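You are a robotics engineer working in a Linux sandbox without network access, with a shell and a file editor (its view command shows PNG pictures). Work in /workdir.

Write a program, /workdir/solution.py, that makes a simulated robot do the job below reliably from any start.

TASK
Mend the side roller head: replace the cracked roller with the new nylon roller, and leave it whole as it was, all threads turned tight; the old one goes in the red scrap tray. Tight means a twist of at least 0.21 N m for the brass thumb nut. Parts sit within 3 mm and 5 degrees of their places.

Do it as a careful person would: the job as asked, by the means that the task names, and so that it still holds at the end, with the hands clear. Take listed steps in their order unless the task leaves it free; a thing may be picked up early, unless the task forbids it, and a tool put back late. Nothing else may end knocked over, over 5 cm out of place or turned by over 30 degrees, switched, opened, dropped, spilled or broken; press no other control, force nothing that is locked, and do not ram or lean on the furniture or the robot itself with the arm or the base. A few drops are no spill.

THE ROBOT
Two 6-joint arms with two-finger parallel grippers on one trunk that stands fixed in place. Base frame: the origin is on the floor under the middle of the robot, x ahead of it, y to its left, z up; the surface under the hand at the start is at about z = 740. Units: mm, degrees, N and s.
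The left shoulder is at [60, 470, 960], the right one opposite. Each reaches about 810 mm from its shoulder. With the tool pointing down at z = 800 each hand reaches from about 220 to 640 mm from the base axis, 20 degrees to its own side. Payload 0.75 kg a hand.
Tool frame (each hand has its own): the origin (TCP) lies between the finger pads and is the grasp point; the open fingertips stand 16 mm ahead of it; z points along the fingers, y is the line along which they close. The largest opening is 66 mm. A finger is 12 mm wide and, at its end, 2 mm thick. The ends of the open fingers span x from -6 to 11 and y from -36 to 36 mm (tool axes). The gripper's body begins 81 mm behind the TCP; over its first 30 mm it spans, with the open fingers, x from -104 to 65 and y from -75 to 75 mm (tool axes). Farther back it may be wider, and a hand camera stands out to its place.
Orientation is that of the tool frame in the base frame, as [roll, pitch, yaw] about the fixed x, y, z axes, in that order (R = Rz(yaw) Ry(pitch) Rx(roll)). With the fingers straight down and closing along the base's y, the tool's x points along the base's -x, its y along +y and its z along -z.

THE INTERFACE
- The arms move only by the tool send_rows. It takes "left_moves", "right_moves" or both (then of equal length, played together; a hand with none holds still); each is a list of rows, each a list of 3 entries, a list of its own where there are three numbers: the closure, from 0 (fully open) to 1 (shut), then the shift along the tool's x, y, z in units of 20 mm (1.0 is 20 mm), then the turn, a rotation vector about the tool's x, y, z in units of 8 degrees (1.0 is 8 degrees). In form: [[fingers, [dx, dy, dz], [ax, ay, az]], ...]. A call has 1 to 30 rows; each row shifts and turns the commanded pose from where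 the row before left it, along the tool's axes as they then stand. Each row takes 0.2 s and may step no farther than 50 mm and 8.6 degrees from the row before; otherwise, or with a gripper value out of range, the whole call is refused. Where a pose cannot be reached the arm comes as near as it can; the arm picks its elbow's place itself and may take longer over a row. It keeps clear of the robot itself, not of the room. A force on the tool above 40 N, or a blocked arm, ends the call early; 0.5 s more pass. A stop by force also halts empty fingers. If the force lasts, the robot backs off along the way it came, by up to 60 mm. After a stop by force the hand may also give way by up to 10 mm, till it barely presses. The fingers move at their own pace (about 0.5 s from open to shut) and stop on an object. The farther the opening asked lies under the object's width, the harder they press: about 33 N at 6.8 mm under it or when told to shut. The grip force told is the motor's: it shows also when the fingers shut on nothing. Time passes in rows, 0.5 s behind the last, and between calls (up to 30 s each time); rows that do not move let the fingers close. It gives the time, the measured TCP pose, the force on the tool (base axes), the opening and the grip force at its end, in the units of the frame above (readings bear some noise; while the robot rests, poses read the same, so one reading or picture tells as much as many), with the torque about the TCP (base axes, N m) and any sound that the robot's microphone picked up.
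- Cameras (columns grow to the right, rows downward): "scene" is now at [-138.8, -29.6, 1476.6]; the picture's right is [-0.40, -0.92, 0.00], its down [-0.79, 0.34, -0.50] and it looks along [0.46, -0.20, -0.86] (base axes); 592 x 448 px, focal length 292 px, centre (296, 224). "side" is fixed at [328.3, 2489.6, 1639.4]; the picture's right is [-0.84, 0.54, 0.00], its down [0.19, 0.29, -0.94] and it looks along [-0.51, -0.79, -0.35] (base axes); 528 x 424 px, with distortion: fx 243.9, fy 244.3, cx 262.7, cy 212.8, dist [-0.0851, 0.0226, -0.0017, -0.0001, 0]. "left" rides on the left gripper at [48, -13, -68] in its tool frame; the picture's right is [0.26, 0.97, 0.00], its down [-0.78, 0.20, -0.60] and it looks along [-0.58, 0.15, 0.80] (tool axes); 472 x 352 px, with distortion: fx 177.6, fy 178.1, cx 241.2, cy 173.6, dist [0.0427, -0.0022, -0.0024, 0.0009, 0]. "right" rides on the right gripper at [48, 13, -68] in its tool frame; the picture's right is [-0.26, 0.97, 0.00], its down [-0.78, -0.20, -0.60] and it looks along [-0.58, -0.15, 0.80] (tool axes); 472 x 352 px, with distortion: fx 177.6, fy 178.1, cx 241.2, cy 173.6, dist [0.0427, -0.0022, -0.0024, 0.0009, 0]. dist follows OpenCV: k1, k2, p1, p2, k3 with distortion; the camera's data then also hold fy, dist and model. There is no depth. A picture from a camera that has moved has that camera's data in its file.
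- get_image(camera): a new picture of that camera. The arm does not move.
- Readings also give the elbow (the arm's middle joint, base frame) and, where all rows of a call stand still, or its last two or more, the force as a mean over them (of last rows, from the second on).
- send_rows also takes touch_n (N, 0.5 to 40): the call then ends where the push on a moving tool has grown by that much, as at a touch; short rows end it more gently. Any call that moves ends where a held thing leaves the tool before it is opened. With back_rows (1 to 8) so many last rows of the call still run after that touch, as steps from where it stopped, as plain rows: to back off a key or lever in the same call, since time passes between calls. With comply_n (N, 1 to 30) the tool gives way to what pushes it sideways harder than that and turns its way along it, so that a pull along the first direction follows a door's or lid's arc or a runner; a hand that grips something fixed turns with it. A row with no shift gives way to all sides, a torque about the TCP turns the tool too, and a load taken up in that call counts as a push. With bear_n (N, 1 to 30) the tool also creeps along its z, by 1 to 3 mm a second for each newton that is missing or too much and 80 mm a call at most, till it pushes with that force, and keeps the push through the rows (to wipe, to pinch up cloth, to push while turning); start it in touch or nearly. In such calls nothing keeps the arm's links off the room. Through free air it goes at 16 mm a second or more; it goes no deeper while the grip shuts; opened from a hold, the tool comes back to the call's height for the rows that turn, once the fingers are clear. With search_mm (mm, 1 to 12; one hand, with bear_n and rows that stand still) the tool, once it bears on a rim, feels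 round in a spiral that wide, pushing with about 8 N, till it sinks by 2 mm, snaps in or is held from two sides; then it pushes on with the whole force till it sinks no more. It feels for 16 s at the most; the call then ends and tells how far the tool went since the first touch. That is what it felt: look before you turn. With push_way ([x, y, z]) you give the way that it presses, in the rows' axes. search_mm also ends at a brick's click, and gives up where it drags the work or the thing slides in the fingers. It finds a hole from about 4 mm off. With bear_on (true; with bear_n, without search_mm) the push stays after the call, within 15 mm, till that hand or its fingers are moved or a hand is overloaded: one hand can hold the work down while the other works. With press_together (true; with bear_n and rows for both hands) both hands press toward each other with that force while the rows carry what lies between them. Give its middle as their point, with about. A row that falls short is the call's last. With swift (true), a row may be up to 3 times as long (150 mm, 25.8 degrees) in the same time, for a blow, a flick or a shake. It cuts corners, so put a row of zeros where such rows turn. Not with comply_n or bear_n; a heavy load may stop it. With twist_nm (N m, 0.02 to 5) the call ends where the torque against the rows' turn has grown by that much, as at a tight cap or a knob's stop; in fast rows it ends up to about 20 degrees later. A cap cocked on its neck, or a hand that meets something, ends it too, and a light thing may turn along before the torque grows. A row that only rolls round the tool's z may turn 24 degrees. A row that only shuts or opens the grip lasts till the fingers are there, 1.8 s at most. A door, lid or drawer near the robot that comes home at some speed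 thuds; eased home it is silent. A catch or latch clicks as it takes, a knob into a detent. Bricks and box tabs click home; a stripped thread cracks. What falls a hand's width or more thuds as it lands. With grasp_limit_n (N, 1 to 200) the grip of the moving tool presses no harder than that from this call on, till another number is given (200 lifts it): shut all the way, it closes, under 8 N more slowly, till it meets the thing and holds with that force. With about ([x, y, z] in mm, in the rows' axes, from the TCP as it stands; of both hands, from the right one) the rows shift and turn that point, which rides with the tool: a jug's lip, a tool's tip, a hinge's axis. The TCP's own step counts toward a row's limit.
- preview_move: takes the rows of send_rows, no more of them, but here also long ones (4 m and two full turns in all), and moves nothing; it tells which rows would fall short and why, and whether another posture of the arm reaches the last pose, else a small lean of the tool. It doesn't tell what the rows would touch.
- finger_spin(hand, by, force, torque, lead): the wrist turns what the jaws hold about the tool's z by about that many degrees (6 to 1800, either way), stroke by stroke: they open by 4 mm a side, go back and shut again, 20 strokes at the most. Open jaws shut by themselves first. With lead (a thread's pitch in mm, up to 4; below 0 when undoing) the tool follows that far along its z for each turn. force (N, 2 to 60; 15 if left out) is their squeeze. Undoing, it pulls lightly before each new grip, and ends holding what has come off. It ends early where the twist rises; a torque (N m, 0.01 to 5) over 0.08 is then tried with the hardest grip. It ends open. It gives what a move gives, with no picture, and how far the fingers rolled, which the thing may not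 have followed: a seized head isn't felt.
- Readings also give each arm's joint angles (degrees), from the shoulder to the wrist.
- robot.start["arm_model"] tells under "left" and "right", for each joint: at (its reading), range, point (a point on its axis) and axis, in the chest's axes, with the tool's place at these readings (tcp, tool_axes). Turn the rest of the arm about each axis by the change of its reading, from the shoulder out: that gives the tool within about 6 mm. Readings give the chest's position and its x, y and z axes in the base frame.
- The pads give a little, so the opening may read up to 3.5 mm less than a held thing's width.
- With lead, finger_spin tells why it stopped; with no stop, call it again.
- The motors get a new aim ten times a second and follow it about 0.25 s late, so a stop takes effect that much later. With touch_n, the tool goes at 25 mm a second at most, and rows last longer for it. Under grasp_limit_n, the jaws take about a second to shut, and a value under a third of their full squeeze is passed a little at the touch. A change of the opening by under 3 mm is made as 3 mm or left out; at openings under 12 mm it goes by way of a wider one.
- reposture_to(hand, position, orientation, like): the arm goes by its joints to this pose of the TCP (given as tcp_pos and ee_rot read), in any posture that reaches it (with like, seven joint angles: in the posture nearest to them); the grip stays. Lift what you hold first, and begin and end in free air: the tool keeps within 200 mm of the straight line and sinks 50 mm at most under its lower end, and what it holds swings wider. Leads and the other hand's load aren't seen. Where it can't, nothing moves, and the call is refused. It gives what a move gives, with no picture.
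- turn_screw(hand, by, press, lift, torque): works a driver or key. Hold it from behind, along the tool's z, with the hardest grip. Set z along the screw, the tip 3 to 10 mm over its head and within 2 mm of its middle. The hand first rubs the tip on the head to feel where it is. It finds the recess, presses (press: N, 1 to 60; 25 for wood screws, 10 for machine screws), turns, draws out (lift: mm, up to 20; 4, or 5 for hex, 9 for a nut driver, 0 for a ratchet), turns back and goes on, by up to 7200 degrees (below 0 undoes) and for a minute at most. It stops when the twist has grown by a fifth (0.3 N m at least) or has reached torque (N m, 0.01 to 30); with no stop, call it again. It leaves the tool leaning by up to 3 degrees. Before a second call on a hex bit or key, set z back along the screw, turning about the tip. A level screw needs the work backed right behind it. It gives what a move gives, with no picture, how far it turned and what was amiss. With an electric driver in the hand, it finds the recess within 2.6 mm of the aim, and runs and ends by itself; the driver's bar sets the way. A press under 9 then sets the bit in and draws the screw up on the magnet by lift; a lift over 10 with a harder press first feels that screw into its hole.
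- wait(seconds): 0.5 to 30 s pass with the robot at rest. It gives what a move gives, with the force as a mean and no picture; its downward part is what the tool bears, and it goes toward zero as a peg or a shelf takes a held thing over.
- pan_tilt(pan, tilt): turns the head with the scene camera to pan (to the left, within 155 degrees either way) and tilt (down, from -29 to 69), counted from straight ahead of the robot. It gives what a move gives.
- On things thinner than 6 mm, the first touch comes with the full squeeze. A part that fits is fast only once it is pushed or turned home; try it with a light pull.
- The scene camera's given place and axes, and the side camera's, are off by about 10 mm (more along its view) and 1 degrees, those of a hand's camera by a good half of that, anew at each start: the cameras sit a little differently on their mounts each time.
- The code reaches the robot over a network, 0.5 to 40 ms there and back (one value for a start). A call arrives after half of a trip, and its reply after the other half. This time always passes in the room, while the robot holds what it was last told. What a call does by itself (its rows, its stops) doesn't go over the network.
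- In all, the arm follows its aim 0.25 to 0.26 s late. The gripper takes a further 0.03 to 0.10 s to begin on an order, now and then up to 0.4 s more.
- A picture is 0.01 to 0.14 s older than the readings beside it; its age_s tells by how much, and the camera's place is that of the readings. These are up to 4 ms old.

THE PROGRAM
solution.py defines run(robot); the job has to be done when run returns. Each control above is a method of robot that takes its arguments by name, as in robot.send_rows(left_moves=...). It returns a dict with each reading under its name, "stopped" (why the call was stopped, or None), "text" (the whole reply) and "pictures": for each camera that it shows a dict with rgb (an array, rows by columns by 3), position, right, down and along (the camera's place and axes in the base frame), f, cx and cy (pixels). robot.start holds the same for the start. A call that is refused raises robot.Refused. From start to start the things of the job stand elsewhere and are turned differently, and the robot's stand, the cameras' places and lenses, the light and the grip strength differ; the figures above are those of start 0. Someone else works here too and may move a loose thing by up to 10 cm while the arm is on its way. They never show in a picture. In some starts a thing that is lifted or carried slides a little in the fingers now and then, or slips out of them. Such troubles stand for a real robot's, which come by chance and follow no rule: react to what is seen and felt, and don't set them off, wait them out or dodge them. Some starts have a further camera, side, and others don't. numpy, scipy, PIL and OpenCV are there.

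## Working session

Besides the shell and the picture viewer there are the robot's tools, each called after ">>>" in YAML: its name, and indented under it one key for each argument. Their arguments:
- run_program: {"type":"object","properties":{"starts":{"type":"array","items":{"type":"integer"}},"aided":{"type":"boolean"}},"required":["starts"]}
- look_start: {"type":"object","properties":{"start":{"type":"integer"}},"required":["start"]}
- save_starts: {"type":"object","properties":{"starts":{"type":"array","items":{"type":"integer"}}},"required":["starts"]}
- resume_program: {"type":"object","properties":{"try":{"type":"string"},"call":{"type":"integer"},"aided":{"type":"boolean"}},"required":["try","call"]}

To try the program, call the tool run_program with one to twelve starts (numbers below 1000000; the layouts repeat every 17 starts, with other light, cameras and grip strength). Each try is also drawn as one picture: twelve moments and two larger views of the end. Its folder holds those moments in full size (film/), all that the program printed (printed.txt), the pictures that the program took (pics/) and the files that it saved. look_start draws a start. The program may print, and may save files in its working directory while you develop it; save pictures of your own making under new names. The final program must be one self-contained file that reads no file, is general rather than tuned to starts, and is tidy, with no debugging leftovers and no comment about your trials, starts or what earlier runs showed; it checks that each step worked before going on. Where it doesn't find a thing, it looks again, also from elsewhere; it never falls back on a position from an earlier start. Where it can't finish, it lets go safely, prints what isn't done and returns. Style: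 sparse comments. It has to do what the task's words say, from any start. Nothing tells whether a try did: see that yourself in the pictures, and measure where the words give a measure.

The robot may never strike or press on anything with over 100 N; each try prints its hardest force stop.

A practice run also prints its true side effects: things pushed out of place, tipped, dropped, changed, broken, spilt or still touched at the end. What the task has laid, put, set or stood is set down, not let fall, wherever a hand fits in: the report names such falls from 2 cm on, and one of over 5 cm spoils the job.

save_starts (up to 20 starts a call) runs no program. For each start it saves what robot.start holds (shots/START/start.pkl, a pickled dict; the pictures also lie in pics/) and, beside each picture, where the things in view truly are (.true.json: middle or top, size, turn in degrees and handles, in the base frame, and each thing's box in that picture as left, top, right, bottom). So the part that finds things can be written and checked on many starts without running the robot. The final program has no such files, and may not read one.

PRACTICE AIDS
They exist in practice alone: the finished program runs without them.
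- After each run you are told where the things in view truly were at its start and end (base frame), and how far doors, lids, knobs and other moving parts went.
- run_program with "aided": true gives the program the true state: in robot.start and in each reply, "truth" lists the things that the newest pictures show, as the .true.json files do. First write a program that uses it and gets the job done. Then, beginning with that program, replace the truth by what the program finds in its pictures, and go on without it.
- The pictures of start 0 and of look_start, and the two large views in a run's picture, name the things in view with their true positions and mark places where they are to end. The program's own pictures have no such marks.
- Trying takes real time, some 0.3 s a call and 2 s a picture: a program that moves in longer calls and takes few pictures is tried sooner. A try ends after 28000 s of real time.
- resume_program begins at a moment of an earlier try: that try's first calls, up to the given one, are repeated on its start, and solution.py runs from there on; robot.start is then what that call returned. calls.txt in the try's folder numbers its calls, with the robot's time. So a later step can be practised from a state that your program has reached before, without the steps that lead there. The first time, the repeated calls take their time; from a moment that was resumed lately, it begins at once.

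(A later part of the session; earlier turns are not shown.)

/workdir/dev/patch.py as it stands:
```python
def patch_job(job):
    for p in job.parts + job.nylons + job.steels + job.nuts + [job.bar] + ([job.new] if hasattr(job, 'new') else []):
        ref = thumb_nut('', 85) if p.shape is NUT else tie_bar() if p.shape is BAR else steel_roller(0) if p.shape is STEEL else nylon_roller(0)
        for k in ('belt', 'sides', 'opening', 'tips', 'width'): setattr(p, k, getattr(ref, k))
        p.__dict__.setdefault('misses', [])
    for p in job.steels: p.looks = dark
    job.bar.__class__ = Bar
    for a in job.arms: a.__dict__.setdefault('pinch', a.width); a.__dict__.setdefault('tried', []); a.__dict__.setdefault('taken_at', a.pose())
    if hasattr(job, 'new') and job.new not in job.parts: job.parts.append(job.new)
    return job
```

```bash
cd /workdir && tail -90 runs/104_start220/calls.txt | cut -c1-170; ls runs/104_start220/pics | tail -40; ls runs/104_start221/pics | tail -12; ls dev; cat mk.sh
```

```text
316 637.6 s get_image
317 638.8 s send_rows
318 638.8 s get_image
319 639.8 s send_rows
320 640.8 s send_rows
321 641.7 s send_rows
322 642.7 s send_rows
323 644.3 s send_rows
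324 645.5 s send_rows
325 655.9 s send_rows
326 657.0 s send_rows
327 658.1 s send_rows
328 659.2 s send_rows
329 660.4 s send_rows
330 661.5 s send_rows
331 663.4 s send_rows
332 663.5 s get_image
333 665.1 s send_rows
334 665.2 s get_image
335 668.4 s send_rows
336 668.4 s get_image
337 670.2 s send_rows
338 670.3 s get_image
339 696.1 s send_rows
340 696.1 s get_image
341 699.3 s send_rows
342 700.2 s send_rows
343 702.0 s send_rows
344 702.9 s send_rows
345 705.8 s send_rows
346 705.8 s get_image
347 707.5 s send_rows
348 707.6 s get_image
349 711.3 s send_rows
350 711.4 s get_image
351 714.7 s send_rows
352 715.6 s send_rows
353 717.3 s send_rows
354 718.2 s send_rows
355 721.0 s send_rows
356 721.0 s get_image
357 722.8 s send_rows
358 722.8 s get_image
359 726.6 s send_rows
360 726.6 s get_image
361 730.0 s send_rows
362 730.9 s send_rows
363 732.6 s send_rows
364 733.6 s send_rows
365 736.4 s send_rows
366 736.4 s get_image
367 738.3 s send_rows
368 738.3 s get_image
369 742.0 s send_rows
370 742.0 s get_image
371 745.4 s send_rows
372 746.3 s send_rows
373 748.2 s send_rows
374 749.1 s send_rows
375 751.9 s send_rows
376 751.9 s get_image
377 753.6 s send_rows
378 753.7 s get_image
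379 757.4 s send_rows
380 757.5 s get_image
381 761.0 s send_rows
382 762.0 s send_rows
383 763.7 s send_rows
384 764.6 s send_rows
385 767.4 s send_rows
386 767.4 s get_image
387 769.1 s send_rows
388 769.2 s get_image
389 773.0 s send_rows
390 773.0 s get_image
391 776.6 s send_rows
392 777.5 s send_rows
393 779.2 s send_rows
394 780.1 s send_rows
395 782.9 s send_rows
396 782.9 s get_image
397 784.7 s send_rows
398 784.7 s get_image
399 788.6 s send_rows
400 788.6 s get_image
401 792.3 s send_rows
402 793.2 s send_rows
403 795.0 s send_rows
404 795.9 s send_rows
405 800.0 s send_rows
383_right.json
383_right.png
386_right.json
386_right.png
392_right.json
392_right.png
394_right.json
394_right.png
396_right.json
396_right.png
402_right.json
402_right.png
404_right.json
404_right.png
406_right.json
406_right.png
413_right.json
413_right.png
415_right.json
415_right.png
417_right.json
417_right.png
423_right.json
423_right.png
425_right.json
425_right.png
427_right.json
427_right.png
433_right.json
433_right.png
435_right.json
435_right.png
438_right.json
438_right.png
444_right.json
444_right.png
446_right.json
446_right.png
448_right.json
448_right.png
385_left.json
385_left.png
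424_left.json
424_left.png
428_right.json
428_right.png
430_right.json
430_right.png
450_left.json
450_left.png
452_left.json
452_left.png
aside.py
base0.py
bench.py
cmp.py
common.py
e1.py
e2.py
e3.py
e4.py
e5.py
e6.py
e7.py
e8.py
ed.py
f.sh
flow.py
geo.py
harness.py
lift.py
mkcases.py
patch.py
probe.py
ps.py
pz.py
r148.py
sheet.py
slips.py
st.sh
stress.py
sum.py
t.sh
t199.py
torque.py
torque2.py
trace.py
traydrop.py
tw.py
vs.py
why.py
x1.py
#!/bin/bash
# mk.sh "run prefixes to resume from" [until]
cd /workdir; cat src/*.py dev/harness.py dev/patch.py dev/trace.py > solution.py
echo "FROM,STEP,CALL0,UNTIL='$1',0,0,${2:-14}" >> solution.py
python -m pyflakes solution.py 2>/dev/null | head; python -c "import ast;ast.parse(open('solution.py').read())"
```

```bash
cd /workdir && cat dev/pz.py; ls runs/104_start220/pics | grep png | tr '\n' ' '; python dev/pz.py 3 1.3 104_start220:383 104_start220:386 104_start220:396 104_start221:428 104_start221:430 104_start221:452
```

```text
import sys,glob,cv2,numpy as np
# pz.py cols scale run:call ...
cols=int(sys.argv[1]); sc=float(sys.argv[2]); ims=[]
for a in sys.argv[3:]:
    run,n=a.split(':'); fs=sorted(glob.glob(f'runs/{run}/pics/*.png'),key=lambda f:int(f.split('/')[-1].split('_')[0]))
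    f=fs[int(n)] if n.startswith('-') else next(f for f in fs if int(f.split('/')[-1].split('_')[0])>=int(n))
    im=cv2.resize(cv2.imread(f),(int(472*sc),int(352*sc)),interpolation=cv2.INTER_AREA); cv2.putText(im,run[-3:]+' '+f.split('/')[-1][:-4],(4,16),0,.5,(0,255,255),2); ims.append(im)
while len(ims)%cols: ims.append(ims[0]*0)
cv2.imwrite('tmp/sheet.png',np.vstack([np.hstack(ims[i:i+cols]) for i in range(0,len(ims),cols)]))
000_left.png 000_right.png 000_scene.png 000_side.png 003_left.png 006_left.png 011_right.png 013_right.png 015_right.png 018_right.png 020_right.png 024_left.png 027_left.png 031_right.png 033_right.png 037_left.png 041_left.png 047_left.png 050_left.png 059_right.png 065_left.png 067_left.png 150_left.png 159_right.png 161_right.png 190_right.png 198_right.png 200_right.png 209_right.png 212_right.png 219_right.png 221_right.png 232_right.png 234_right.png 240_right.png 243_right.png 245_right.png 253_right.png 255_right.png 261_right.png 263_right.png 267_right.png 272_right.png 274_right.png 276_right.png 290_right.png 292_right.png 295_right.png 300_right.png 302_right.png 304_right.png 321_right.png 323_right.png 327_right.png 332_right.png 334_right.png 336_right.png 347_right.png 350_right.png 353_right.png 358_right.png 360_right.png 362_right.png 377_right.png 379_right.png 381_right.png 383_right.png 386_right.png 392_right.png 394_right.png 396_right.png 402_right.png 404_right.png 406_right.png 413_right.png 415_right.png 417_right.png 423_right.png 425_right.png 427_right.png 433_right.png 435_right.png 438_right.png 444_right.png 446_right.png 448_right.png 
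```

```bash
cd /workdir && cat src/c_arm.py
```

```text
# ---------------------------------------------------------------- arms

JOINTS = [0, 1, 3, 4, 5, 6]
FRICTION = np.array([.08, .5, .2, .1, .1, .1])
OFFSETS = (1.2, 1.5, 2.5, 3, 3, 2)
WOBBLE = (.7, .7, .7, .2, .2, .15)
SPAN = 594.
PLAY = spread(*np.ones(6), *np.zeros(12))
STILL = np.zeros(6)


def pointing(lean):
    """The tool's turn in an upright frame: down, with its back leaning toward that frame's x."""
    return frame(rot([0, lean, 0]) @ rot([180, 0, 0]))


def lean_in(held):
    """The tool's lean in the frame of a part that has this pose in the tool."""
    return np.degrees(np.arctan2(-held[0, 2], -held[2, 2]))


class Arm:
    """One arm. Poses that go in and out are those of the true tool, in the head's frame."""

    def __init__(self, robot, side):
        self.robot, self.side = robot, side
        start, model = robot.start, robot.start['arm_model'][side]
        self.chest = from_axes(start['chest axes'], start['chest position'])
        self.axes = unit(np.array(model['axis'])[JOINTS])
        self.points, self.zero, self.limits = (np.array(model[k])[JOINTS] for k in ('point', 'at', 'range'))
        self.tool = from_axes(model['tool_axes'], model['tcp'])
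        self.closure, self.lag = 0., np.zeros(6)
        self.load = self.held = self.pinch = self.taken_at = self.tried = None
        self.head, self.errors = shift(z=BENCH_Z), np.zeros(12)
        self.cov = spread(*OFFSETS, *WOBBLE, 1e-3, 1e-3, 3, .3, .3, 1e-3)
        self.note(start)
        self.seen_at = self.q
        self.given = self.mount = inv(self.kinematics(self.q)[0]) @ View(start['pictures'][side], 0).read

    def note(self, reply):
        self.reply, side = reply, self.side
        r, p, y = reply[side + '_ee_rot']
        read = frame(rot([0, 0, y]) @ rot([0, p, 0]) @ rot([r, 0, 0]), reply[side + '_tcp_pos'])
        self.q = self.solve(read, np.array(reply[side + '_joint angles'])[JOINTS])
        self.width = reply[side + '_width']

    def kinematics(self, q):
        T, axes, points = self.chest, [], []
        for axis, point, angle in zip(self.axes, self.points, q - self.zero):
            axes.append(T[:3, :3] @ axis)
            points.append(apply(T, point))
            T = T @ turn_about(point, axis * angle)
        T, axes = T @ self.tool, np.array(axes)
        return T, np.vstack([np.radians(np.cross(axes, T[:3, 3] - points)).T, axes.T])

    def solve(self, goal, q):
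        for _ in range(30):
            T, J = self.kinematics(q)
            d = gap(T, goal)
            if abs(d).max() < .005:
                break
            step = np.linalg.solve(J.T @ J + 1e-4 * np.eye(6), J.T @ d)
            q = q + step / max(1, abs(step).max() / 15)
        return q

    def pose(self, q=None, errors=None):
        errors = self.errors if errors is None else errors
        return inv(self.head) @ nudge(self.kinematics((self.q if q is None else q) + errors[:6])[0], errors[6:])

    def joints(self, pose, near):
        q = self.solve(nudge(self.head @ pose, -self.errors[6:]), near + self.errors[:6]) - self.errors[:6]
        inside = (q > self.limits[:, 0]).all() and (q < self.limits[:, 1]).all()
        if not inside or abs(gap(self.pose(q), pose)).max() > .5:
            raise Failed(f'the {self.side} arm does not reach {pose[:3, 3].round()}')
        return q

    def shoulder(self):
        return apply(inv(self.head) @ self.chest, self.points[1])

    def stretch(self, pose):
        wrist = apply(inv(self.tool), self.points[4])
        return np.linalg.norm(apply(pose, wrist) - self.shoulder())

    def suits(self, pose):
        """Whether the arm takes the pose with its elbow and wrist well bent and no joint near its stop."""
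        if not 265 < self.stretch(pose) <= SPAN:
            return False
        try:
            q = self.joints(pose, self.zero * [1, 1, 1, 0, 1, 0])
        except Failed:
            return False
        return q[1] < 65 and abs(q[3]) < 95 and 25 < q[4] < 118 and abs(q[5]) < 160

    def within_reach(self, pose):
        """The pose, shifted toward the shoulder or away from it as far as the arm's length demands."""
        step = 3 * unit((self.shoulder() - pose[:3, 3])[:2])
        for _ in range(150):
            stretch = self.stretch(pose)
            if 255 < stretch < SPAN - 5:
                break
            pose = shift(*step * np.sign(stretch - 400)) @ pose
        return pose

    def facing(self, point):
        """An upright frame at the point whose x axis points to the shoulder."""
        return shift(*point) @ yawed(bearing(self.shoulder() - point))

    def vantage(self, point, distance, lean=20):
        return self.within_reach(self.facing(point) @ pointing(lean) @ shift(z=-distance))

    def lean_for(self, part, pose, height):
        """The least lean with which the arm holds the part at that height over the pose."""
        above = shift(z=height - pose[2, 3]) @ pose
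        return next((lean for lean in range(46) if self.stretch(above @ part.grasp(lean)) <= SPAN), 90)

    # ---- seeing

    def look(self):
        view = View(self.robot.get_image(camera=self.side)['pictures'][self.side], self.width)
        view.q = self.q = self.solve(view.read @ inv(self.given), self.q)
        view.hide_fingers(self.mount)
        return view

    def camera(self, view, errors=None):
        return self.pose(view.q, errors) @ self.mount

    def expect(self, view):
        """Let the local part of the error model fade; give the head's pose in the camera and its slopes."""
        keep = np.exp(-np.linalg.norm((view.q - self.seen_at) / (12, 12, 20, 30, 30, 80)))
        fade = np.r_[np.ones(6), np.full(6, keep), np.ones(6)]
        self.errors, self.cov, self.seen_at = self.errors * fade[:12], self.cov * np.outer(fade, fade), view.q
        self.cov[6:12, 6:12] += spread(*WOBBLE) * (1 - keep ** 2 * .9)
        camera = self.camera(view)
        A = [untwist(camera @ inv(self.camera(view, self.errors + d))) * 100 for d in np.eye(12) / 100]
        return inv(camera), np.c_[np.array(A).T, np.eye(6)]

    def learn(self, x, cov, A):
        """Take in that the head shows twisted by x from where it was expected, with covariance cov."""
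        S = A @ self.cov @ A.T
        gain = self.cov @ A.T @ np.linalg.inv(S)
        step = gain @ x
        self.errors, self.head = self.errors + step[:12], self.head @ twist(step[12:])
        self.cov = self.cov - gain @ (S - cov) @ gain.T

    def anchor(self, view, T):
        """Take the head to stand where this picture has it, at pose T in the camera."""
        found = upright(self.camera(view) @ T)
        self.head = self.head @ shift(z=-found[2, 3]) @ found
        self.cov[12:, 12:] += spread(40, 40, 0, 0, 0, 10)
        expected, A = self.expect(view)
        self.learn(untwist(inv(expected) @ T), spread(2, 2, 3, .7, .7, .5), A)

    # ---- moving

    def rows(self, rows, **options):
        """Send rows of (shift, turn) in the tool's axes. True if the move was stopped early."""
        moves = [[self.closure, (np.array(d[:3]) / 20).tolist(), (np.array(d[3:]) / 8).tolist()] for d in rows]
        for i in range(0, len(moves), 30):
            self.note(self.robot.send_rows(**{self.side + '_moves': moves[i:i + 30]}, **options))
            stopped = ''.join(str(why or '') for key, why in self.reply.items() if key.startswith('stopped'))
            if stopped:
                self.lag = np.zeros(6)
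            if 'left the tool' in stopped or self.load and self.width < self.pinch - 7:
                raise Failed(f'a part has slipped in the {self.side} hand')
            if stopped:
                return True
        return False

    def steps(self, aims):
        """The rows that lead from the first set of joint angles through the others."""
        poses, rows = [self.kinematics(q)[0] for q in aims], []
        for before, after in zip(poses, poses[1:]):
            d = untwist(inv(before) @ after)
            n = int(max(np.linalg.norm(d[:3]) / 49, np.linalg.norm(d[3:]) / 8.5)) + 1
            rows += [np.r_[d[:3] @ rot(d[3:] * i / n), d[3:]] / n for i in range(n)]
        return rows

    def follow(self, poses, lead=5, origin=None, first=(), **options):
        """Run through the poses, one a row, leading each joint by its friction. True if stopped early.

        With an origin the rows count from there and take no notice of the readings."""
        q, lag = self.q if origin is None else self.joints(origin, self.q), self.lag
        aims = [q + lag]
        for pose in poses:
            before, q = q, self.joints(pose, q)
            lag = np.clip(lag + (q - before) * lead, -FRICTION, FRICTION)
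            aims.append(q + lag)
        if self.rows(list(first) + self.steps(aims), **options):
            return True
        behind = aims[-1] - self.q
        behind[1] += (behind[2] - lag[2]) / 2
        stuck = (abs(aims[-1] - aims[0]) < 3 * FRICTION) & (origin is None)
        self.lag = np.where(stuck, np.clip(behind, -FRICTION, FRICTION), lag)
        return False

    def split(self, pose):
        """Position, lean and roll of a pose. The roll counts from where the wrist is in the middle of its range."""
        lean = unit(np.cross(pose[:3, 2], UP)) * tilt(pose @ pointing(0))
        ahead = bearing(self.shoulder() - pose[:3, 3]) % 360
        return np.r_[pose[:3, 3], lean[:2], ahead + wrapped(bearing(rot(-lean) @ pose[:3, 0]) - ahead)]

    def between(self, start, goal, step):
        """Poses in even steps from the start to the goal, both included."""
        a, b = self.split(start), self.split(goal)
        n = int(max(np.linalg.norm((b - a)[:3]) / step, np.linalg.norm((b - a)[3:]) / 7)) + 1
        return [frame(rot([*c[3:5], 0]), c[:3]) @ yawed(c[5]) @ pointing(0) for c in np.linspace(a, b, n + 1)]

    def go(self, *goals, step=25., **options):
        """Move through the goals; the hand leans a little for one that lies just too far. True if stopped early."""
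        poses = [self.pose()]
        for goal in goals:
            while SPAN + 8 < self.stretch(goal) < SPAN + 35:
                goal = turn_about(apply(goal, [0, 0, 10]), self.facing(goal[:3, 3])[:3, 1] / 2) @ goal
            poses += self.between(poses[-1], goal, step)[1:]
        return self.follow(poses[1:], **options)

    def tip(self):
        return self.held if self.load else shift(z=16)

    def fine_rates(self, q):
        """Elbow and wrist rates for a unit shift of the tip along x, y and z and a unit turn about the vertical."""
        here = self.pose(q) @ self.tip()
        J = np.array([gap(here, self.pose(q + d) @ self.tip()) * 100 for d in np.eye(6)[2:] / 100]).T
        return np.vstack([np.zeros((2, 4)), np.linalg.inv(J[[0, 1, 2, 5]])])

    def above(self, goal, height):
        """The pose from which a glide ends at the goal with the tool as it should stand."""
        q = self.joints(goal, self.q)
        for _ in range(4):
            q = q + self.fine_rates(q)[:, 2] * height / 4
        return self.pose(q)

    def miss(self, goal):
        return gap(self.pose() @ self.tip(), goal @ self.tip())[[0, 1, 2, 5]]

    def trim(self, way):
        """Shift the tip a little along x, y and z and turn it about the vertical. True if stopped early.

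        Waist and shoulder stick the most, so they keep still: the elbow lowers the hand, the wrist aims it."""
        step = self.fine_rates(self.q) @ way
        return self.rows(self.steps([self.q + self.lag + step * share for share in (0, .4, 1)]))

    def glide(self, goal, short=0.):
        """Come down to the goal, or to so much above it. False if something is in the way."""
        for _ in range(16):
            x, y, z, yaw = self.miss(goal)
            if (-z < short + 1.2 or self.trim([.7 * x, .7 * y, np.clip(z + short, -5, -2), .7 * yaw])
                    or self.reply[self.side + '_ft_force'][2] > 14):
                break
        return -self.miss(goal)[2] < short + 3

    def grip(self, width):
        self.closure = float(np.clip(1 - width / 66, 0, 1))
        self.rows([STILL] * 2)
        return self.width

    def take_on(self, part, held):
        """Count the part as the load. The jaws have centred it and set it square."""
        self.load, self.held = part, shift(held[0, 3], 0, held[2, 3]) @ inv(pointing(lean_in(held)))
        self.pinch, self.taken_at, self.tried, part.on_head = self.width, self.pose(), [], False

    def pinches(self):
        return self.width > 66 * (1 - self.closure) + 4

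    def holds(self, part):
        return part.width - 6 < self.width < 2 * part.shape.hi[1] + 5

    def twist_felt(self):
        return -self.kinematics(self.q)[0][:3, 2] @ self.reply[self.side + '_moment']
```

View /workdir/tmp/sheet.png

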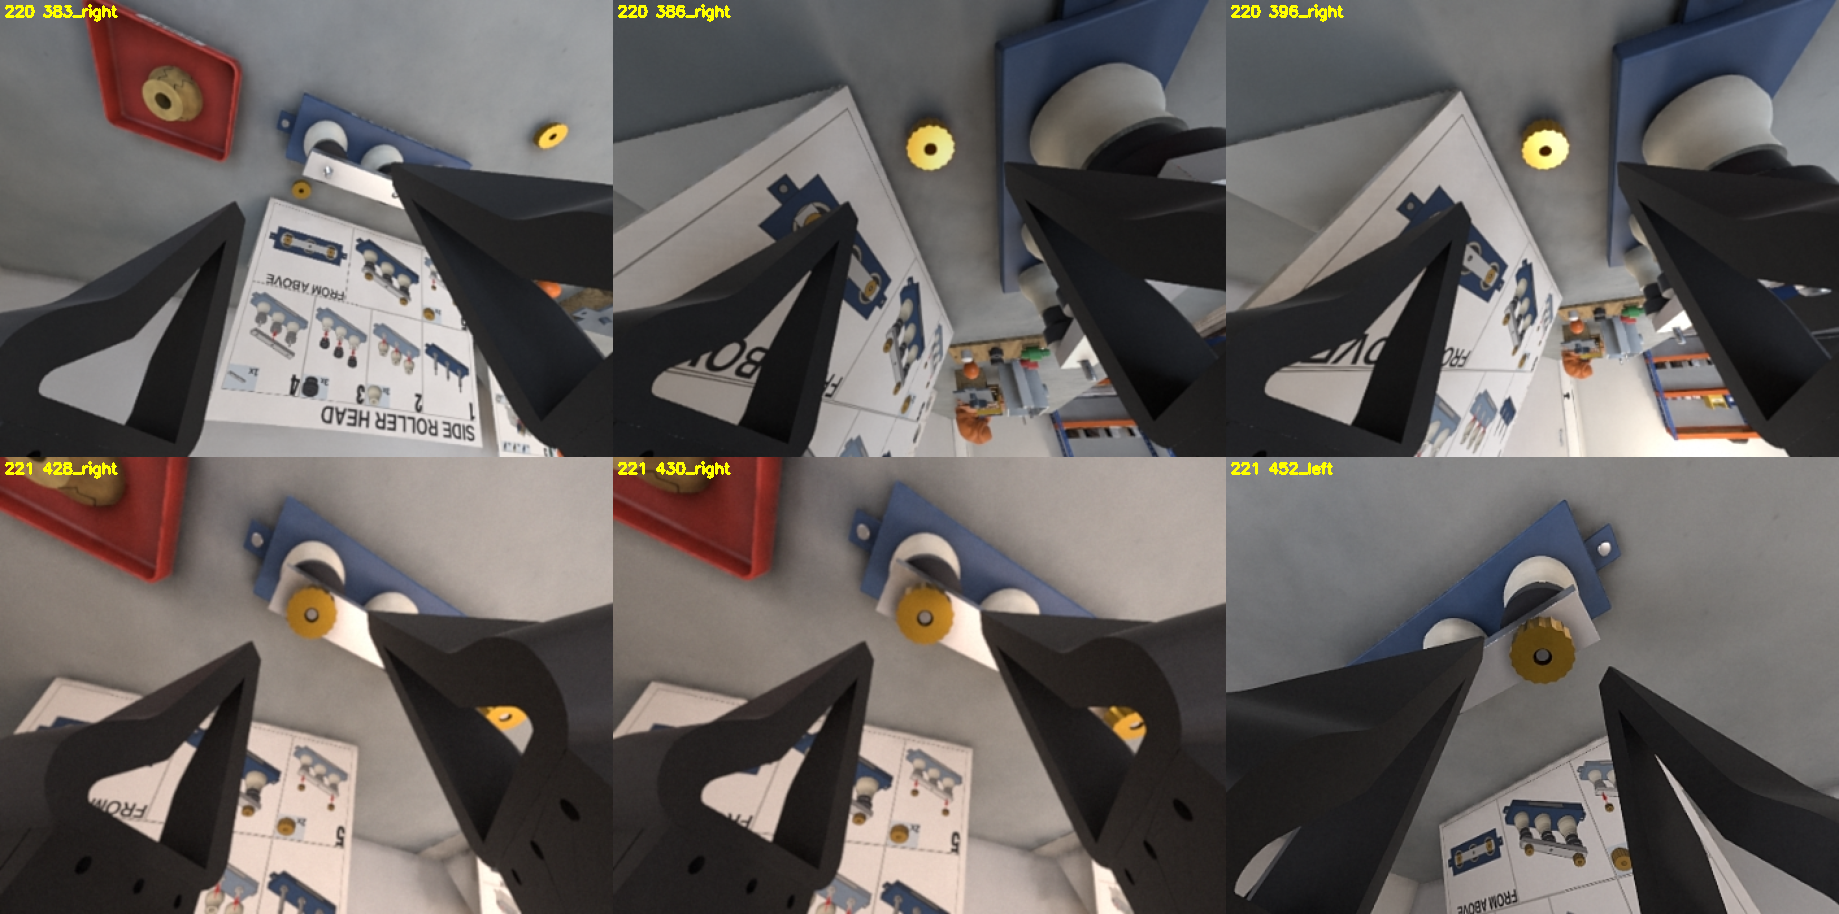

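```bash
cd /workdir && cat dev/harness.py dev/patch.py dev/trace.py; echo ------; cat dev/why.py; echo -----; cat dev/common.py; echo ----; cat dev/ed.py; echo; cat dev/stress.py | head -80
```

```text
# ================= development harness =================
import sys, time, pickle, traceback
np.set_printoptions(precision=2, suppress=True, linewidth=220)
LOG = []
T0 = time.time()


class Proxy:
    def __init__(s, robot):
        s._r = robot; s.start = robot.start; s.Refused = robot.Refused; s.n = 0; s.t = robot.start.get('time_s', 0); s.truth = None
        LOG.append(('start', {}, robot.start))

    def __getattr__(s, name):
        def f(**k):
            r = getattr(s._r, name)(**k); s.n += 1; s.t = r.get('time_s', s.t); s.truth = r.get('truth') or s.truth
            LOG.append((name, k, r)); return r
        return f


def dump(view, name, uv=None, agrees=None, scale=2):
    img = cv2.resize(view.rgb, None, fx=scale, fy=scale, interpolation=cv2.INTER_CUBIC)
    if uv is not None:
        for i, (u, v) in enumerate(uv):
            ok = agrees is None or agrees[i]
            cv2.circle(img, (int(round((u + .5) * scale - .5)), int(round((v + .5) * scale - .5))), 1, (0, 255, 0) if ok else (255, 0, 0), -1)
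    cv2.imwrite(name + '.jpg', img[..., ::-1])


def say(*a):
    print(f'[{ROBOT.n} t={ROBOT.t:.0f} r={time.time() - T0:.0f}]', *a, flush=True)


def wrap(robot, body):
    global ROBOT
    ROBOT = Proxy(robot); old = sys.stdout; sys.stdout = open('out.txt', 'w')
    try:
        body(ROBOT)
    except Exception:
        traceback.print_exc(file=sys.stdout); print(traceback.format_exc()[-300:], file=old)
    finally:
        sys.stdout.flush(); sys.stdout = old
        pickle.dump(LOG, open('log.pkl', 'wb'))
def patch_job(job):
    for p in job.parts + job.nylons + job.steels + job.nuts + [job.bar] + ([job.new] if hasattr(job, 'new') else []):
        ref = thumb_nut('', 85) if p.shape is NUT else tie_bar() if p.shape is BAR else steel_roller(0) if p.shape is STEEL else nylon_roller(0)
        for k in ('belt', 'sides', 'opening', 'tips', 'width'): setattr(p, k, getattr(ref, k))
        p.__dict__.setdefault('misses', [])
    for p in job.steels: p.looks = dark
    job.bar.__class__ = Bar
    for a in job.arms: a.__dict__.setdefault('pinch', a.width); a.__dict__.setdefault('tried', []); a.__dict__.setdefault('taken_at', a.pose())
    if hasattr(job, 'new') and job.new not in job.parts: job.parts.append(job.new)
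    return job


# ================= development tracing =================
import os, functools
DEPTH=[0]; FITS=[]
def short(x):
    if isinstance(x,Arm): return x.side[0].upper()
    if isinstance(x,Part): return x.name
    if callable(x): return x.__name__
    if isinstance(x,View): return 'view'+('' if getattr(x,'anchored',0) else '(free)')
    if isinstance(x,np.ndarray) and x.shape==(4,4): return str(np.round(x[:3,3],1))
    if isinstance(x,np.ndarray): return 'array'
    if isinstance(x,(float,np.floating)): return f'{x:.2f}'
    if isinstance(x,(tuple,list)): return '('+' '.join(short(y) for y in x[:3])+')'
    return str(x)
def state(arm):
    P=arm.pose(); s=f'tcp{P[:3,3].round(1)} w{arm.width}'
    if arm.load:
        Q=P@arm.held; s+=f' load{Q[:3,3].round(1)} tilt{rotvec(Q[:3,:3]@upright(Q)[:3,:3].T)[:2].round(1)}'+(f' yaw{bearing(Q[:,0]):.2f}' if arm.load.shape is BAR else '')
    return s+f" F{arm.reply[arm.side+'_ft_force']} tw{arm.twist_felt():.2f}"
def truth_of(part,arm):
    t=ROBOT.truth or []; t=t if isinstance(t,list) else t['things']
    key='brass' if part.shape is NUT else 'bar' if part.shape is BAR else 'steel' if part.shape is STEEL else 'crack' if 'crack' in part.name else 'nylon'
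    c=[(apply(inv(arm.head),a['centre']),a.get('tilt',0)) for a in t if key in a['name'] and 'centre' in a]
    return ' '.join(f'{p.round()}t{k:.0f}' for p,k in c if abs(p[0])>12 or k>5 or abs(abs(p[1])-85)>12)
def traced(cls,name,post=None):
    f=getattr(cls,name)
    def g(self,*a,**k):
        DEPTH[0]+=1
        try: r=f(self,*a,**k)
        except Exception as e:
            say(' '*DEPTH[0]+name,*map(short,a),'RAISED',type(e).__name__,e); raise
        finally: DEPTH[0]-=1
        arm=self if isinstance(self,Arm) else next((x for x in a if isinstance(x,Arm)),None)
        say(' '*DEPTH[0]+name,*map(short,a),'->',short(r),*([post(self,a,r)] if post else [state(arm)] if arm else []))
        return r
    setattr(cls,name,g)
_fit=Fit.__init__
def fit_init(self,view,T,cov,bodies,*a,**k):
    _fit(self,view,T,cov,bodies,*a,**k); self.n=len(bodies); view.__dict__.setdefault('fits',[]).append(self)
Fit.__init__=fit_init
def show(view):
    F=[f for f in view.__dict__.get('fits',[]) if f.uv is not None]; G=[f for f in F if f.quality>.5] or F[-1:]
    view.__dict__.setdefault('no',ROBOT.n)
    dump(view,f'v{view.no:03d}',np.vstack([f.uv for f in G]) if G else None,np.concatenate([f.agrees for f in G]) if G else None)
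    new=F[view.__dict__.get('told',0):]; view.told=len(F)
    return ' | '.join(f"{'head' if f.n>1 else 'part'} q{f.quality:.2f} n{f.count} x{f.x.round(1)}" for f in sorted(new,key=lambda f:-f.quality)[:3])
LAST=[None]
traced(Job,'observe',lambda j,a,r:LAST.__setitem__(0,r) or show(r))
traced(Job,'spot',lambda j,a,r:short(a[1].pose)+f' tilt{tilt(a[1].pose):.0f} TRUE '+truth_of(a[1],a[0])+' '+show(LAST[0]))
traced(Job,'sightings',lambda j,a,r:' '.join(f'tilt{tilt(p):.0f}' for p in r[:3])+' TRUE '+truth_of(a[1],a[0])+' '+show(LAST[0]))
for n in 'any_hold any_grip'.split(): traced(Job,n,lambda j,a,r:'')
traced(Job,'pose_on_post',lambda j,a,r:('' if r is None else f'tilt{tilt(r):.1f} ')+show(a[1]))
traced(Job,'find_tray',lambda j,a,r:short(j.tray))
traced(Job,'calibrate',lambda j,a,r:untwist(inv(a[0].given)@a[0].mount))
traced(Job,'find_head',lambda j,a,r:str(untwist(a[0].head))+str(a[0].errors[:6]))
for n in 'find_cracked make_handy pick_up free_hand shove close_in clasp draw_off lower set_down slip_on unscrew screw_down let_go reach_for'.split(): traced(Job,n)
traced(Arm,'glide')
for n in 'stroke tighten'.split(): traced(Strokes,n,lambda s,a,r:state(s.arm))
traced(Job,'colours_around',lambda j,a,r:f'n{len(r)} red{red(*r.T).mean():.2f}')
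_rows=Arm.rows
def rows_(self,rows,**k):
    try: return _rows(self,rows,**k)
    finally:
        r=self.reply; e={a:b for a,b in r.items() if a not in ROBOT.start and a!='truth' and 'mean' not in a and 'allow' not in a and 'so far' not in a}
        e={a:b for a,b in e.items() if not(a.startswith('stopped in') and ('touch_n' in k or 'twist_nm' in k) and 'grew' in b)}
        if e: say('      NOTE',str(e)[:330],state(self) if 'search_mm' in k else '')
Arm.rows=rows_
def save(job,i):
    arms=job.arms
    for a in arms: a.robot=None
    job.robot=None
    import copyreg
    names={id(v):k for k,v in globals().items() if isinstance(v,(Box,Lathe)) or callable(v) and k in('golden','yellowed','grey','white','dark')}
    class P(pickle.Pickler):
        def persistent_id(s,o):
            if isinstance(o,type) and o.__name__ in('Job','Arm','Part','Bar'): return o.__name__
            return names.get(id(o))
    P(open(f'job{i}.pkl','wb')).dump(job)
    for a in arms: a.robot=ROBOT
    job.robot=ROBOT; say(f'===== checkpoint {i} call {CALL0+ROBOT.n}')
def restore(path,note=True):
    class U(pickle.Unpickler):
        def persistent_load(s,k): return globals()[k]
    job=U(open('/workdir/runs/'+path,'rb')).load(); job.robot=ROBOT
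    for a in job.arms*note: a.robot=ROBOT; a.note(ROBOT.start)
    return patch_job(job)
def loud(job,step,i):
    def f(*parts):
        try: step(*parts)
        except Failed as e:
            say('FAILED TRY:',e); save(job,f'{i}_{CALL0+ROBOT.n}'); raise
    return f
def _fix102(job): job.active=job.right; job.steel.pose=shift(-256,-64)@lying(STEEL,77); job.right.closure=0.
def _fix111(job): job.active=job.right; job.bar.pose=shift(-100,-150)@yawed(90); job.bar.on_head=False; job.right.closure=0.
def _fix106(job):
    arm=job.active=job.right; arm.closure=1.; arm.take_on(job.steel,inv(job.steel.grasp(5))); job.nuts[0].pose=shift(-125,-120)
BORROW={662:('042_start102/job8.pkl',8,_fix102),331:('042_start106/job5.pkl',5,_fix106),306:('042_start111/job4.pkl',4,_fix111)}
def _fixnut(job,new):
    arm=job.active=job.left; arm.closure=1-18/66; nut=job.nuts[1]; arm.take_on(nut,inv(nut.grasp(0))); job.new.pose=shift(*new)
BORROW.update({186:('074_start153/job2.pkl',2,lambda j:_fixnut(j,(-114,136))),187:('074_start153/job2.pkl',2,lambda j:_fixnut(j,(-114,136))),175:('074_start150/job2.pkl',2,lambda j:_fixnut(j,(-122,135)))})
def pick_checkpoint(robot):
    """Sets FROM, STEP, CALL0; gives the job and whether it resumes in the middle of a step."""
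    import glob,re
    global FROM,STEP,CALL0
    best=[]; st=robot.start
    far=lambda r:sum(np.abs(np.array(r[s+'_tcp_pos'])-st[s+'_tcp_pos']).sum() for s in('left','right'))
    dirs=sum([glob.glob('/workdir/runs/'+a+'*') for a in FROM.split()],[])
    for d in dirs:
        for t,i,c in re.findall(r't=(\d+).*checkpoint (\S+) call (\d+)',open(d+'/out.txt').read()):
            if abs(float(t)-st["time_s"])<6:
                j=restore(os.path.basename(d)+f'/job{i}.pkl',False)
                best.append((round(sum(np.abs(np.array(a.reply[a.side+'_tcp_pos'])-st[a.side+'_tcp_pos']).sum() for a in j.arms)),-int(i.split('_')[0]),i,os.path.basename(d),int(c)))
    if best and min(best)[0]<15:
        e,_,i,FROM,CALL0=min(best); STEP=-_; say('resuming',FROM,i,CALL0,e)
        return restore(f'{FROM}/job{i}.pkl'),'_' in i
    if BORROW.get(round(st['time_s'])):
        path,STEP,fix=BORROW[round(st['time_s'])]; job=restore(path); fix(job); say('borrowing',path); return job,True
    for d in dirs:
        out=open(d+'/out.txt').read()
        for n,t in re.findall(r'\[(\d+) t=(\d+).*left the tool',out):
            if abs(float(t)-st['time_s'])<1.5:
                L=pickle.load(open(d+'/log.pkl','rb')); n=int(n)
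                if far(L[n][2])>6: continue
                STEP=max(int(i) for i,c in re.findall(r'checkpoint (\d+) call (\d+)',out) if int(c)<n); FROM=os.path.basename(d); CALL0=n
                job=restore(f'{FROM}/job{STEP}.pkl'); side=next(k for k in L[n][1] if k.endswith('_moves'))[:-6]
                arm=job.active=getattr(job,side); arm.closure=L[n][1][side+'_moves'][-1][0]; part=job.steps()[STEP-1][2]
                if 'stroke' not in next((l for l in out.splitlines() if l.startswith(f'[{n} ') and 'RAISED' in l),'stroke'):
                    arm.load,arm.held,part.on_head=part,inv(part.grasp(tilt(arm.pose()@pointing(0)))),False
                say('resuming at a slip',FROM,STEP,n,part.name,state(arm)); return job,True
    raise RuntimeError('no checkpoint')
def body(robot):
    job,broken=pick_checkpoint(robot) if FROM and robot.start['time_s']>0 else (Job(robot),False)
    if STEP==0: save(job,0); job.attempt(loud(job,job.survey,0))
    for i,(name,step,part) in enumerate(job.steps(),1):
        if i<STEP or i>=UNTIL: continue
        if broken:
            def step(*parts,real=step,first=[1]):
                if first: first.pop(); raise Failed('resumed')
                real(*parts)
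        else: save(job,i)
        say('=====',name); job.attempt(loud(job,step,i),part); broken=False
    save(job,UNTIL)
    if UNTIL>=12: job.attempt(job.withdraw); say('ALL DONE')
def run(robot): wrap(robot,body)
------
exec(open('/workdir/tmp/lib2.py').read())
cases=pickle.load(open('/workdir/tmp/cases.pkl','rb')); ims=[]
_sw=sweep
def sweep(*a):
    global G; G=_sw(*a); return G
for i in map(int,sys.argv[1:]):
    run,cp,n,k,p,t=cases[i]
    job=load_job(run,cp); arm,_=view_at(run,n,job); part=job.parts[k]; part.on_head=False
    for a in job.arms: a.load=None
    S=job.sightings(arm,part); view=job.look_for(arm,part)
    print(i,p.round(),t,'anchored',view.anchored,'found',[(middle(part.shape,s).round().tolist(),round(tilt(s))) for s in S[:4]])
    print('   sweep near',[(j,middle(part.shape,g).round().tolist(),round(tilt(g))) for j,g in enumerate(G) if np.linalg.norm(middle(part.shape,g)-p)<45])
    best=None
    for yaw in range(0,360,30):
        g=shift(*p)@yawed(yaw)@frame(rot([0,t,0]))@shift(z=-part.shape.hi[2]/2)
        f=Fit(view,view.T@g,spread(5,5,5,5,5,1),[(part.shape,shift())],job.covers(arm,view.T,part),8)
        if f.quality and (best is None or f.evidence>best.evidence): best=f
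    c=view.pixels(apply(view.T,p)).astype(int); c=np.clip(c,(50,40),view.size-(51,41))
    if best:
        P=inv(view.T)@best.T; print('   true fit',round(best.quality,2),round(best.evidence),middle(part.shape,P).round(),round(tilt(P)),'looks',part.looks(*tints(view,best.uv).T).mean().round(2),'may',job.may_lie(arm,part,P),'any',round(job.fit_any_way(arm,view,part,P,6)[0]))
    box=(c[0]-50,c[1]-40,c[0]+50,c[1]+40)
    a=draw(view,best.uv if best else None,best.agrees if best else None,3,box)
    m=cv2.resize((view.patches(part.looks)*160+view.hidden*60).astype(np.uint8),None,fx=3,fy=3,interpolation=0)[box[1]*3:box[3]*3,box[0]*3:box[2]*3]
    cv2.putText(a,str(i),(4,16),0,.6,(255,255,0),2); ims.append(np.vstack([a,np.dstack([m]*3)]))
cv2.imwrite('tmp/sheet.png',np.hstack(ims)[...,::-1])
-----


def head_bodies(nuts=(0,2),bar=True):
    b=[(BASE,shift())]+[(NYLON,shift(0,y,24)) for y in POSTS]+[(STEEL,shift(0,y,64)) for y in POSTS]
    if bar: b.append((BAR,shift(z=93)))
    return b+[(NUT,shift(0,POSTS[i],105)) for i in nuts]
def stance(arm,p,lean=0,yaw=0):
    u=unit((np.array(p)-arm.shoulder())*[1,1,0]); R=np.column_stack([-u,np.cross(UP,u),-UP])
    return frame(rot([0,0,yaw])@rot(-lean*R[:,1])@R,p)
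def see(arm,bodies,slide=10,tag=''):
    v=arm.look(); T,A=arm.expect(v); f=Fit(v,T,A@arm.cov@A.T,bodies,slide=slide)
    say('see',tag,'q',round(f.quality,2),f.count,'x',f.x,'sur',round(f.surprise,1)); dump(v,f'v{ROBOT.n:03d}',f.uv,f.agrees)
    if f.quality>.5: arm.learn(f,A)
    return v,f
def verbose(arm):
    go=arm.go
    def g(*a,**k):
        r=go(*a,**k); say('  go',a[-1][:3,3],'err',gap(a[-1],arm.pose()),'F',arm.reply[arm.side+'_ft_force'],'STOP' if r else ''); return r
    arm.go=g

def things(name):
    t=ROBOT.truth; t=t if isinstance(t,list) else t['things']
    return [(a['centre'],a['yaw'],a['tilt']) for a in t if name in a['name']]
def extra(r): return {k:v for k,v in r.items() if k not in ROBOT.start and k!='truth' and 'mean' not in k}
def load(robot,path):
    R=Arm.__new__(Arm); R.__dict__.update(pickle.load(open('/workdir/runs/'+path,'rb'))); R.robot=robot; R.friction=FRICTION; return R
def store(R,name='R.pkl'):
    pickle.dump({k:v for k,v in R.__dict__.items() if k not in('robot','go')},open(name,'wb')); say('checkpoint',name)
def inhand(R,v,shape,held,cov=spread(1.5,1,1.5,3,3,1)):
    f=Fit(v,inv(R.mount)@held,cov,[(shape,shift())],slide=6); dump(v,f'h{ROBOT.n:03d}',f.uv,f.agrees,3)
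    say('inhand',round(f.quality,2),f.x); return R.mount@f.T
----
def sub(path, old, new):
    s=open(path).read(); assert s.count(old)==1, (path, old[:60], s.count(old)); open(path,'w').write(s.replace(old,new))
def between(path, a, b, new):
    s=open(path).read(); i=s.index(a); j=s.index(b,i); open(path,'w').write(s[:i]+new+s[j:])
G='/workdir/src/a_geo.py'; S='/workdir/src/b_see.py'; A='/workdir/src/c_arm.py'; J='/workdir/src/d_job.py'; T='/workdir/dev/trace.py'



# ================= drop test (practice only) =================
def drop(job,arm,part,goal,rng):
    def go(*goals,**k):
        poses=[arm.pose()]
        for g in goals: poses+=arm.between(poses[-1],g,25)[1:]
        cut=int(rng.integers(1,max(len(poses)-1,2))); axis=unit(rng.normal(size=3)*[1,part.shape is not BAR,0])*rng.uniform(0,32 if part.shape is BAR else 28)
        P=poses[:cut+3]; q=arm.q; aims=[q]
        for i,p in enumerate(P[1:],1):
            try: q=arm.joints(p@frame(rot(axis*np.clip((i-cut+4)/4,0,1))),q)
            except Failed: pass
            aims.append(q)
        rows=arm.steps(aims); n=len(arm.steps(aims[:cut+1]))
        moves=[[arm.closure if i<n else 0.,(d[:3]/20).tolist(),(d[3:]/8).tolist()] for i,d in enumerate(rows)]+[[0.,[0,0,0],[0,0,0]]]*2
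        for i in range(0,len(moves),30): arm.note(ROBOT.send_rows(**{arm.side+'_moves':moves[i:i+30]}))
        arm.closure=0.; say('DROPPED',part.name,'from',short(P[cut]@arm.held),'tilt',axis.round())
        raise Failed('test drop')
    arm.go=go
    try: job.travel(arm,goal)
    finally: del arm.go
def stress(robot):
    job,broken=pick_checkpoint(robot) if FROM and robot.start['time_s']>0 else (Job(robot),False)
    if STEP==0: save(job,0); job.attempt(loud(job,job.survey,0))
    rng=np.random.default_rng()
    for i,(name,step,part) in enumerate(job.steps()[:4 if set(PLAN)=={'b'} else 5],1):
        if i>=STEP: save(job,i); say('=====',name); job.attempt(loud(job,step,i),part)
    lost=set(); todo=[{'b':job.bar,'s':job.steel,'n':job.new,'r':job.nuts[0],'l':job.nuts[1]}[c] for c in PLAN]
    for i,part in enumerate(todo,20):
        if i<STEP or part in lost: continue
        arm=job.nearer(part,part.seat); n0=[ROBOT.n]; first=[1]
        def step(part):
            if first and broken: first.pop(); raise Failed('resumed')
            if first:
                job.take(arm,part); first.pop(); n0[0]=ROBOT.n
                drop(job,arm,part,arm.within_reach(shift(z=30+part.rim-part.seat[2,3])@job.turned(arm,part,part.seat)@inv(arm.held)),rng)
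            job.lay_ready(part)
        save(job,i)
        try: job.attempt(loud(job,step,i),part); say('RESULT ok',part.name,ROBOT.n-n0[0],'heading',round(bearing(part.pose[:,0])),[(a['yaw'],a['tilt']) for a in (ROBOT.truth if isinstance(ROBOT.truth,list) else ROBOT.truth['things']) if 'bar' in a['name']])
        except Failed as e:
            say('RESULT LOST',part.name,ROBOT.n-n0[0],e); lost.add(part)
            try: job.free_hand()
            except Failed: return
        broken=False
        if UNTIL==0: break
    say('ALL DONE')
def run(robot): wrap(robot,stress)
```

```bash
cd /workdir && cat src/a_geo.py; cat runs/104_start220/printed.txt | head -20; sed -n 296,316p runs/104_start220/calls.txt
```

```text
"""Replace the cracked roller of the side roller head.

Units are mm and degrees. Places are kept in the head's frame: its origin lies on the bench under
the middle post, y runs along the row of posts, z points up. The arms read their own pose only
roughly, so each one keeps a model of its errors and corrects it from its hand camera.
"""
from functools import cached_property
from itertools import combinations, product

import cv2
import numpy as np
from scipy.ndimage import map_coordinates

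UP = np.array([0., 0., 1.])
BENCH_Z = 740.


class Failed(Exception):
    """A step has not worked."""


# ---------------------------------------------------------------- geometry

def rot(v):
    return cv2.Rodrigues(np.radians(np.array(v, float)))[0]


def rotvec(R):
    s = np.array([R[2, 1] - R[1, 2], R[0, 2] - R[2, 0], R[1, 0] - R[0, 1]]) / 2
    angle = np.arctan2(np.linalg.norm(s), (np.trace(R) - 1) / 2)
    return np.degrees(angle * unit(s) if angle < 3.1 else cv2.Rodrigues(R)[0].ravel())


def frame(R=np.eye(3), p=(0, 0, 0)):
    T = np.eye(4)
    T[:3, :3], T[:3, 3] = R, p
    return T


def shift(x=0., y=0., z=0.):
    return frame(p=(x, y, z))


def yawed(angle):
    return frame(rot([0, 0, angle]))


def bearing(v):
    return np.degrees(np.arctan2(v[1], v[0]))


def wrapped(angle, period=360):
    return (angle + period / 2) % period - period / 2


def apart(A, B):
    return np.hypot(*(A - B)[:2, 3])


def upright(T):
    return shift(*T[:3, 3]) @ yawed(bearing(T[:, 0]))


def inv(T):
    return frame(T[:3, :3].T, -T[:3, :3].T @ T[:3, 3])


def apply(T, points):
    return np.asarray(points, float) @ T[:3, :3].T + T[:3, 3]


def unit(v):
    return v / np.maximum(np.linalg.norm(v, axis=-1, keepdims=True), 1e-12)


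def twist(x):
    return frame(rot(x[3:]), x[:3])


def untwist(T):
    return np.r_[T[:3, 3], rotvec(T[:3, :3])]


def turn_about(point, v):
    R = rot(v)
    return frame(R, point - R @ point)


def gap(A, B):
    """Shift and turn from pose A to pose B, in the axes that both are given in."""
    return np.r_[B[:3, 3] - A[:3, 3], rotvec(B[:3, :3] @ A[:3, :3].T)]


def nudge(T, d):
    return frame(rot(d[3:]) @ T[:3, :3], T[:3, 3] + d[:3])


def from_axes(axes, p):
    U, _, V = np.linalg.svd(np.array(axes, float).T)
    return frame(U @ V, p)


def tilt(T):
    return np.degrees(np.arccos(np.clip(T[2, 2], -1, 1)))


def spread(*sigmas):
    return np.diag(np.square(np.array(sigmas, float)))


# ---------------------------------------------------------------- shapes

def circle(r, z):
    a = np.linspace(0, 2 * np.pi, int(np.clip(np.pi * r, 20, 72)), endpoint=False)
    return np.c_[r * np.cos(a), r * np.sin(a), z + 0 * a], np.c_[-np.sin(a), np.cos(a), 0 * a]


class Box:
    def __init__(self, lo, hi, holes=()):
        self.lo, self.hi, self.holes = np.array(lo, float), np.array(hi, float), holes
        self.profile = np.array([(hi[0], lo[2]), (hi[0], hi[2])], float)

    def outline(self, eye):
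        """Points and tangents of the edges that face the eye."""
        points, tangents = [], []
        for x, r in self.holes:
            p, t = circle(r, self.hi[2] * (eye[2] > 0))
            points.append(p + [x, 0, 0])
            tangents.append(t)
        for a in range(3):
            b, c = (a + 1) % 3, (a + 2) % 3
            n = max(1, int((self.hi[a] - self.lo[a]) / 3))
            for pb, sb in ((self.lo[b], -1), (self.hi[b], 1)):
                for pc, sc in ((self.lo[c], -1), (self.hi[c], 1)):
                    if (eye[b] - pb) * sb > 0 or (eye[c] - pc) * sc > 0:
                        p = np.empty((n, 3))
                        p[:, a] = self.lo[a] + (np.arange(n) + .5) / n * (self.hi[a] - self.lo[a])
                        p[:, b], p[:, c] = pb, pc
                        points.append(p)
                        tangents.append(np.tile(np.eye(3)[a], (n, 1)))
        return np.vstack(points), np.vstack(tangents)

    def hit(self, eye, rays, shrink):
        """Distance at which each ray enters the shape."""
        rays = np.where(abs(rays) < 1e-9, 1e-9, rays)
        a, b = (self.lo + shrink - eye) / rays, (self.hi - shrink - eye) / rays
        near, far = np.minimum(a, b).max(1), np.maximum(a, b).min(1)
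        return np.where((near < far) & (near > 0), near, np.inf)

    def distance(self, points):
        return np.linalg.norm(points - np.clip(points, self.lo, self.hi), axis=1)


class Lathe:
    """A turned shape: its profile of (r, z) from the foot up, and the circles that show as edges."""

    def __init__(self, profile, circles):
        self.profile, self.circles = np.array(profile, float), circles
        r, height = self.profile.max(0)
        self.lo, self.hi = np.array([-r, -r, 0]), np.array([r, r, height])
        self.bands = [(a, b) for a, b in zip(self.profile, self.profile[1:]) if b[1] > a[1]]

    def outline(self, eye):
        parts = [circle(r, z) for r, z in self.circles]
        for (a, b), (c, d) in zip([(np.zeros(2), self.profile[0])] + self.bands, self.bands):
            if np.allclose(b, c) and tuple(b) not in self.circles:
                p, t = circle(*b)
                out = unit(p * [1, 1, 0])
                faces = [((out * e[1] - UP * e[0]) * (eye - p)).sum(1) > 0 for e in (b - a, d - c)]
                parts.append((p[faces[0] != faces[1]], t[faces[0] != faces[1]]))
        far, way = np.hypot(eye[0], eye[1]), np.arctan2(eye[1], eye[0])
        for a, b in self.bands:
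            e = unit(b - a)
            cos = (e[1] * a[0] - e[0] * (a[1] - eye[2])) / (e[1] * far + 1e-9)
            if abs(cos) < 1:
                n = max(1, int(np.linalg.norm(b - a) / 2))
                r, z = (a + (np.arange(n)[:, None] + .5) / n * (b - a)).T
                for angle in (way + np.arccos(cos), way - np.arccos(cos)):
                    out = np.array([np.cos(angle), np.sin(angle), 0])
                    parts.append((r[:, None] * out + z[:, None] * UP, np.tile(e[0] * out + e[1] * UP, (n, 1))))
        return np.vstack([p for p, _ in parts]), np.vstack([t for _, t in parts])

    def hit(self, eye, rays, shrink):
        best = np.full(len(rays), np.inf)
        dz = np.where(abs(rays[:, 2]) < 1e-6, 1e-6, rays[:, 2])
        for a, b in self.bands:
            k = (b[0] - a[0]) / (b[1] - a[1])
            r = a[0] - shrink + k * (eye[2] - a[1])
            ends = [(z - eye[2]) / dz for z in (a[1] + shrink * (k == 0), b[1] - shrink * (k == 0))]
            t0, t1 = np.minimum(*ends), np.maximum(*ends)
            A = rays[:, 0] ** 2 + rays[:, 1] ** 2 - (k * dz) ** 2 + 1e-12
            B = rays[:, :2] @ eye[:2] - r * k * dz
            C = eye[:2] @ eye[:2] - r * r
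            root = (-B - np.sqrt(np.maximum(B * B - A * C, 0))) / A
            through_wall = np.where((B * B > A * C) & (root >= t0) & (root <= t1), root, np.inf)
            t = np.where(A * t0 * t0 + 2 * B * t0 + C < 0, t0, through_wall)
            best = np.minimum(best, np.where(t > 0, t, np.inf))
        return best

    def distance(self, points):
        out = np.hypot(points[:, 0], points[:, 1]) - self.hi[0]
        return np.hypot(np.maximum(out, 0), points[:, 2] - np.clip(points[:, 2], 0, self.hi[2]))


def lying(shape, angle):
    """The pose of a shape tipped over by the angle: its middle above the origin, its lowest point at z = 0."""
    R = rot([0, angle, 0])
    return frame(R, [-R[0, 2] * shape.hi[2] / 2, 0, (shape.profile @ [abs(R[2, 0]), -R[2, 2]]).max()])


def middle(shape, pose):
    return apply(pose, (shape.lo + shape.hi) / 2)


def clearance(points, bodies):
    return min(shape.distance(apply(inv(pose), points)).min() for shape, pose in bodies)


POSTS = {-85: 119, 0: 105, 85: 119}
BASE = Box((-42, -130, 0), (42, 130, 16))
BAR = Box((-110, -14, 0), (110, 14, 12), [(x, 4.6) for x in POSTS])
NUT = Lathe([(7, 0), (7, 5), (14.6, 5), (14.6, 16)], [(4.3, 0), (14.6, 5), (14.6, 16), (4.3, 16)])
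STEEL = Lathe([(19.2, 0), (19.2, 16), (22.9, 16), (22.9, 28)], [(8, 0), (19.2, 0), (22.9, 16), (22.9, 28), (8, 28)])
NYLON = Lathe([(28, 0), (28, 12), (26.9, 15), (24.4, 20), (21.8, 25), (20.6, 30), (20, 35), (19.6, 40)],
              [(8, 0), (28, 0), (19.6, 40), (8, 40)])
AXLES = [(Lathe([(14, 16), (14, 24), (7.5, 24), (7.5, 91.5), (6, 93), (4, 93), (4, top - 1.6), (2.8, top - .4)],
                [(14, 24), (2.8, top - .4)]), shift(0, y)) for y, top in POSTS.items()]
Trying again because a part has slipped in the right hand.
Trying again because the right thumb nut lies where no hand can take it.
Trying again because the right thumb nut lies where no hand can take it.
Trying again because the right thumb nut lies where no hand can take it.
Trying again because the right thumb nut lies where no hand can take it.
Trying again because the right thumb nut lies where no hand can take it.
Trying again because the right thumb nut lies where no hand can take it.
Stopped because the right thumb nut lies where no hand can take it. Not done: refit and tighten the right thumb nut; refit and tighten the left thumb nut; retighten the right thumb nut; retighten the left thumb nut.
296 607.8 s send_rows
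297 609.3 s send_rows
298 610.3 s send_rows
299 614.7 s send_rows
300 615.9 s send_rows
301 617.0 s send_rows
302 618.7 s send_rows
303 621.5 s send_rows
304 621.5 s get_image
305 624.4 s send_rows
306 624.5 s get_image
307 627.9 s send_rows
308 628.9 s send_rows
309 628.9 s get_image
310 630.1 s send_rows
311 631.7 s send_rows
312 632.8 s send_rows
313 634.1 s send_rows
314 634.1 s get_image
315 637.6 s send_rows
316 637.6 s get_image
```

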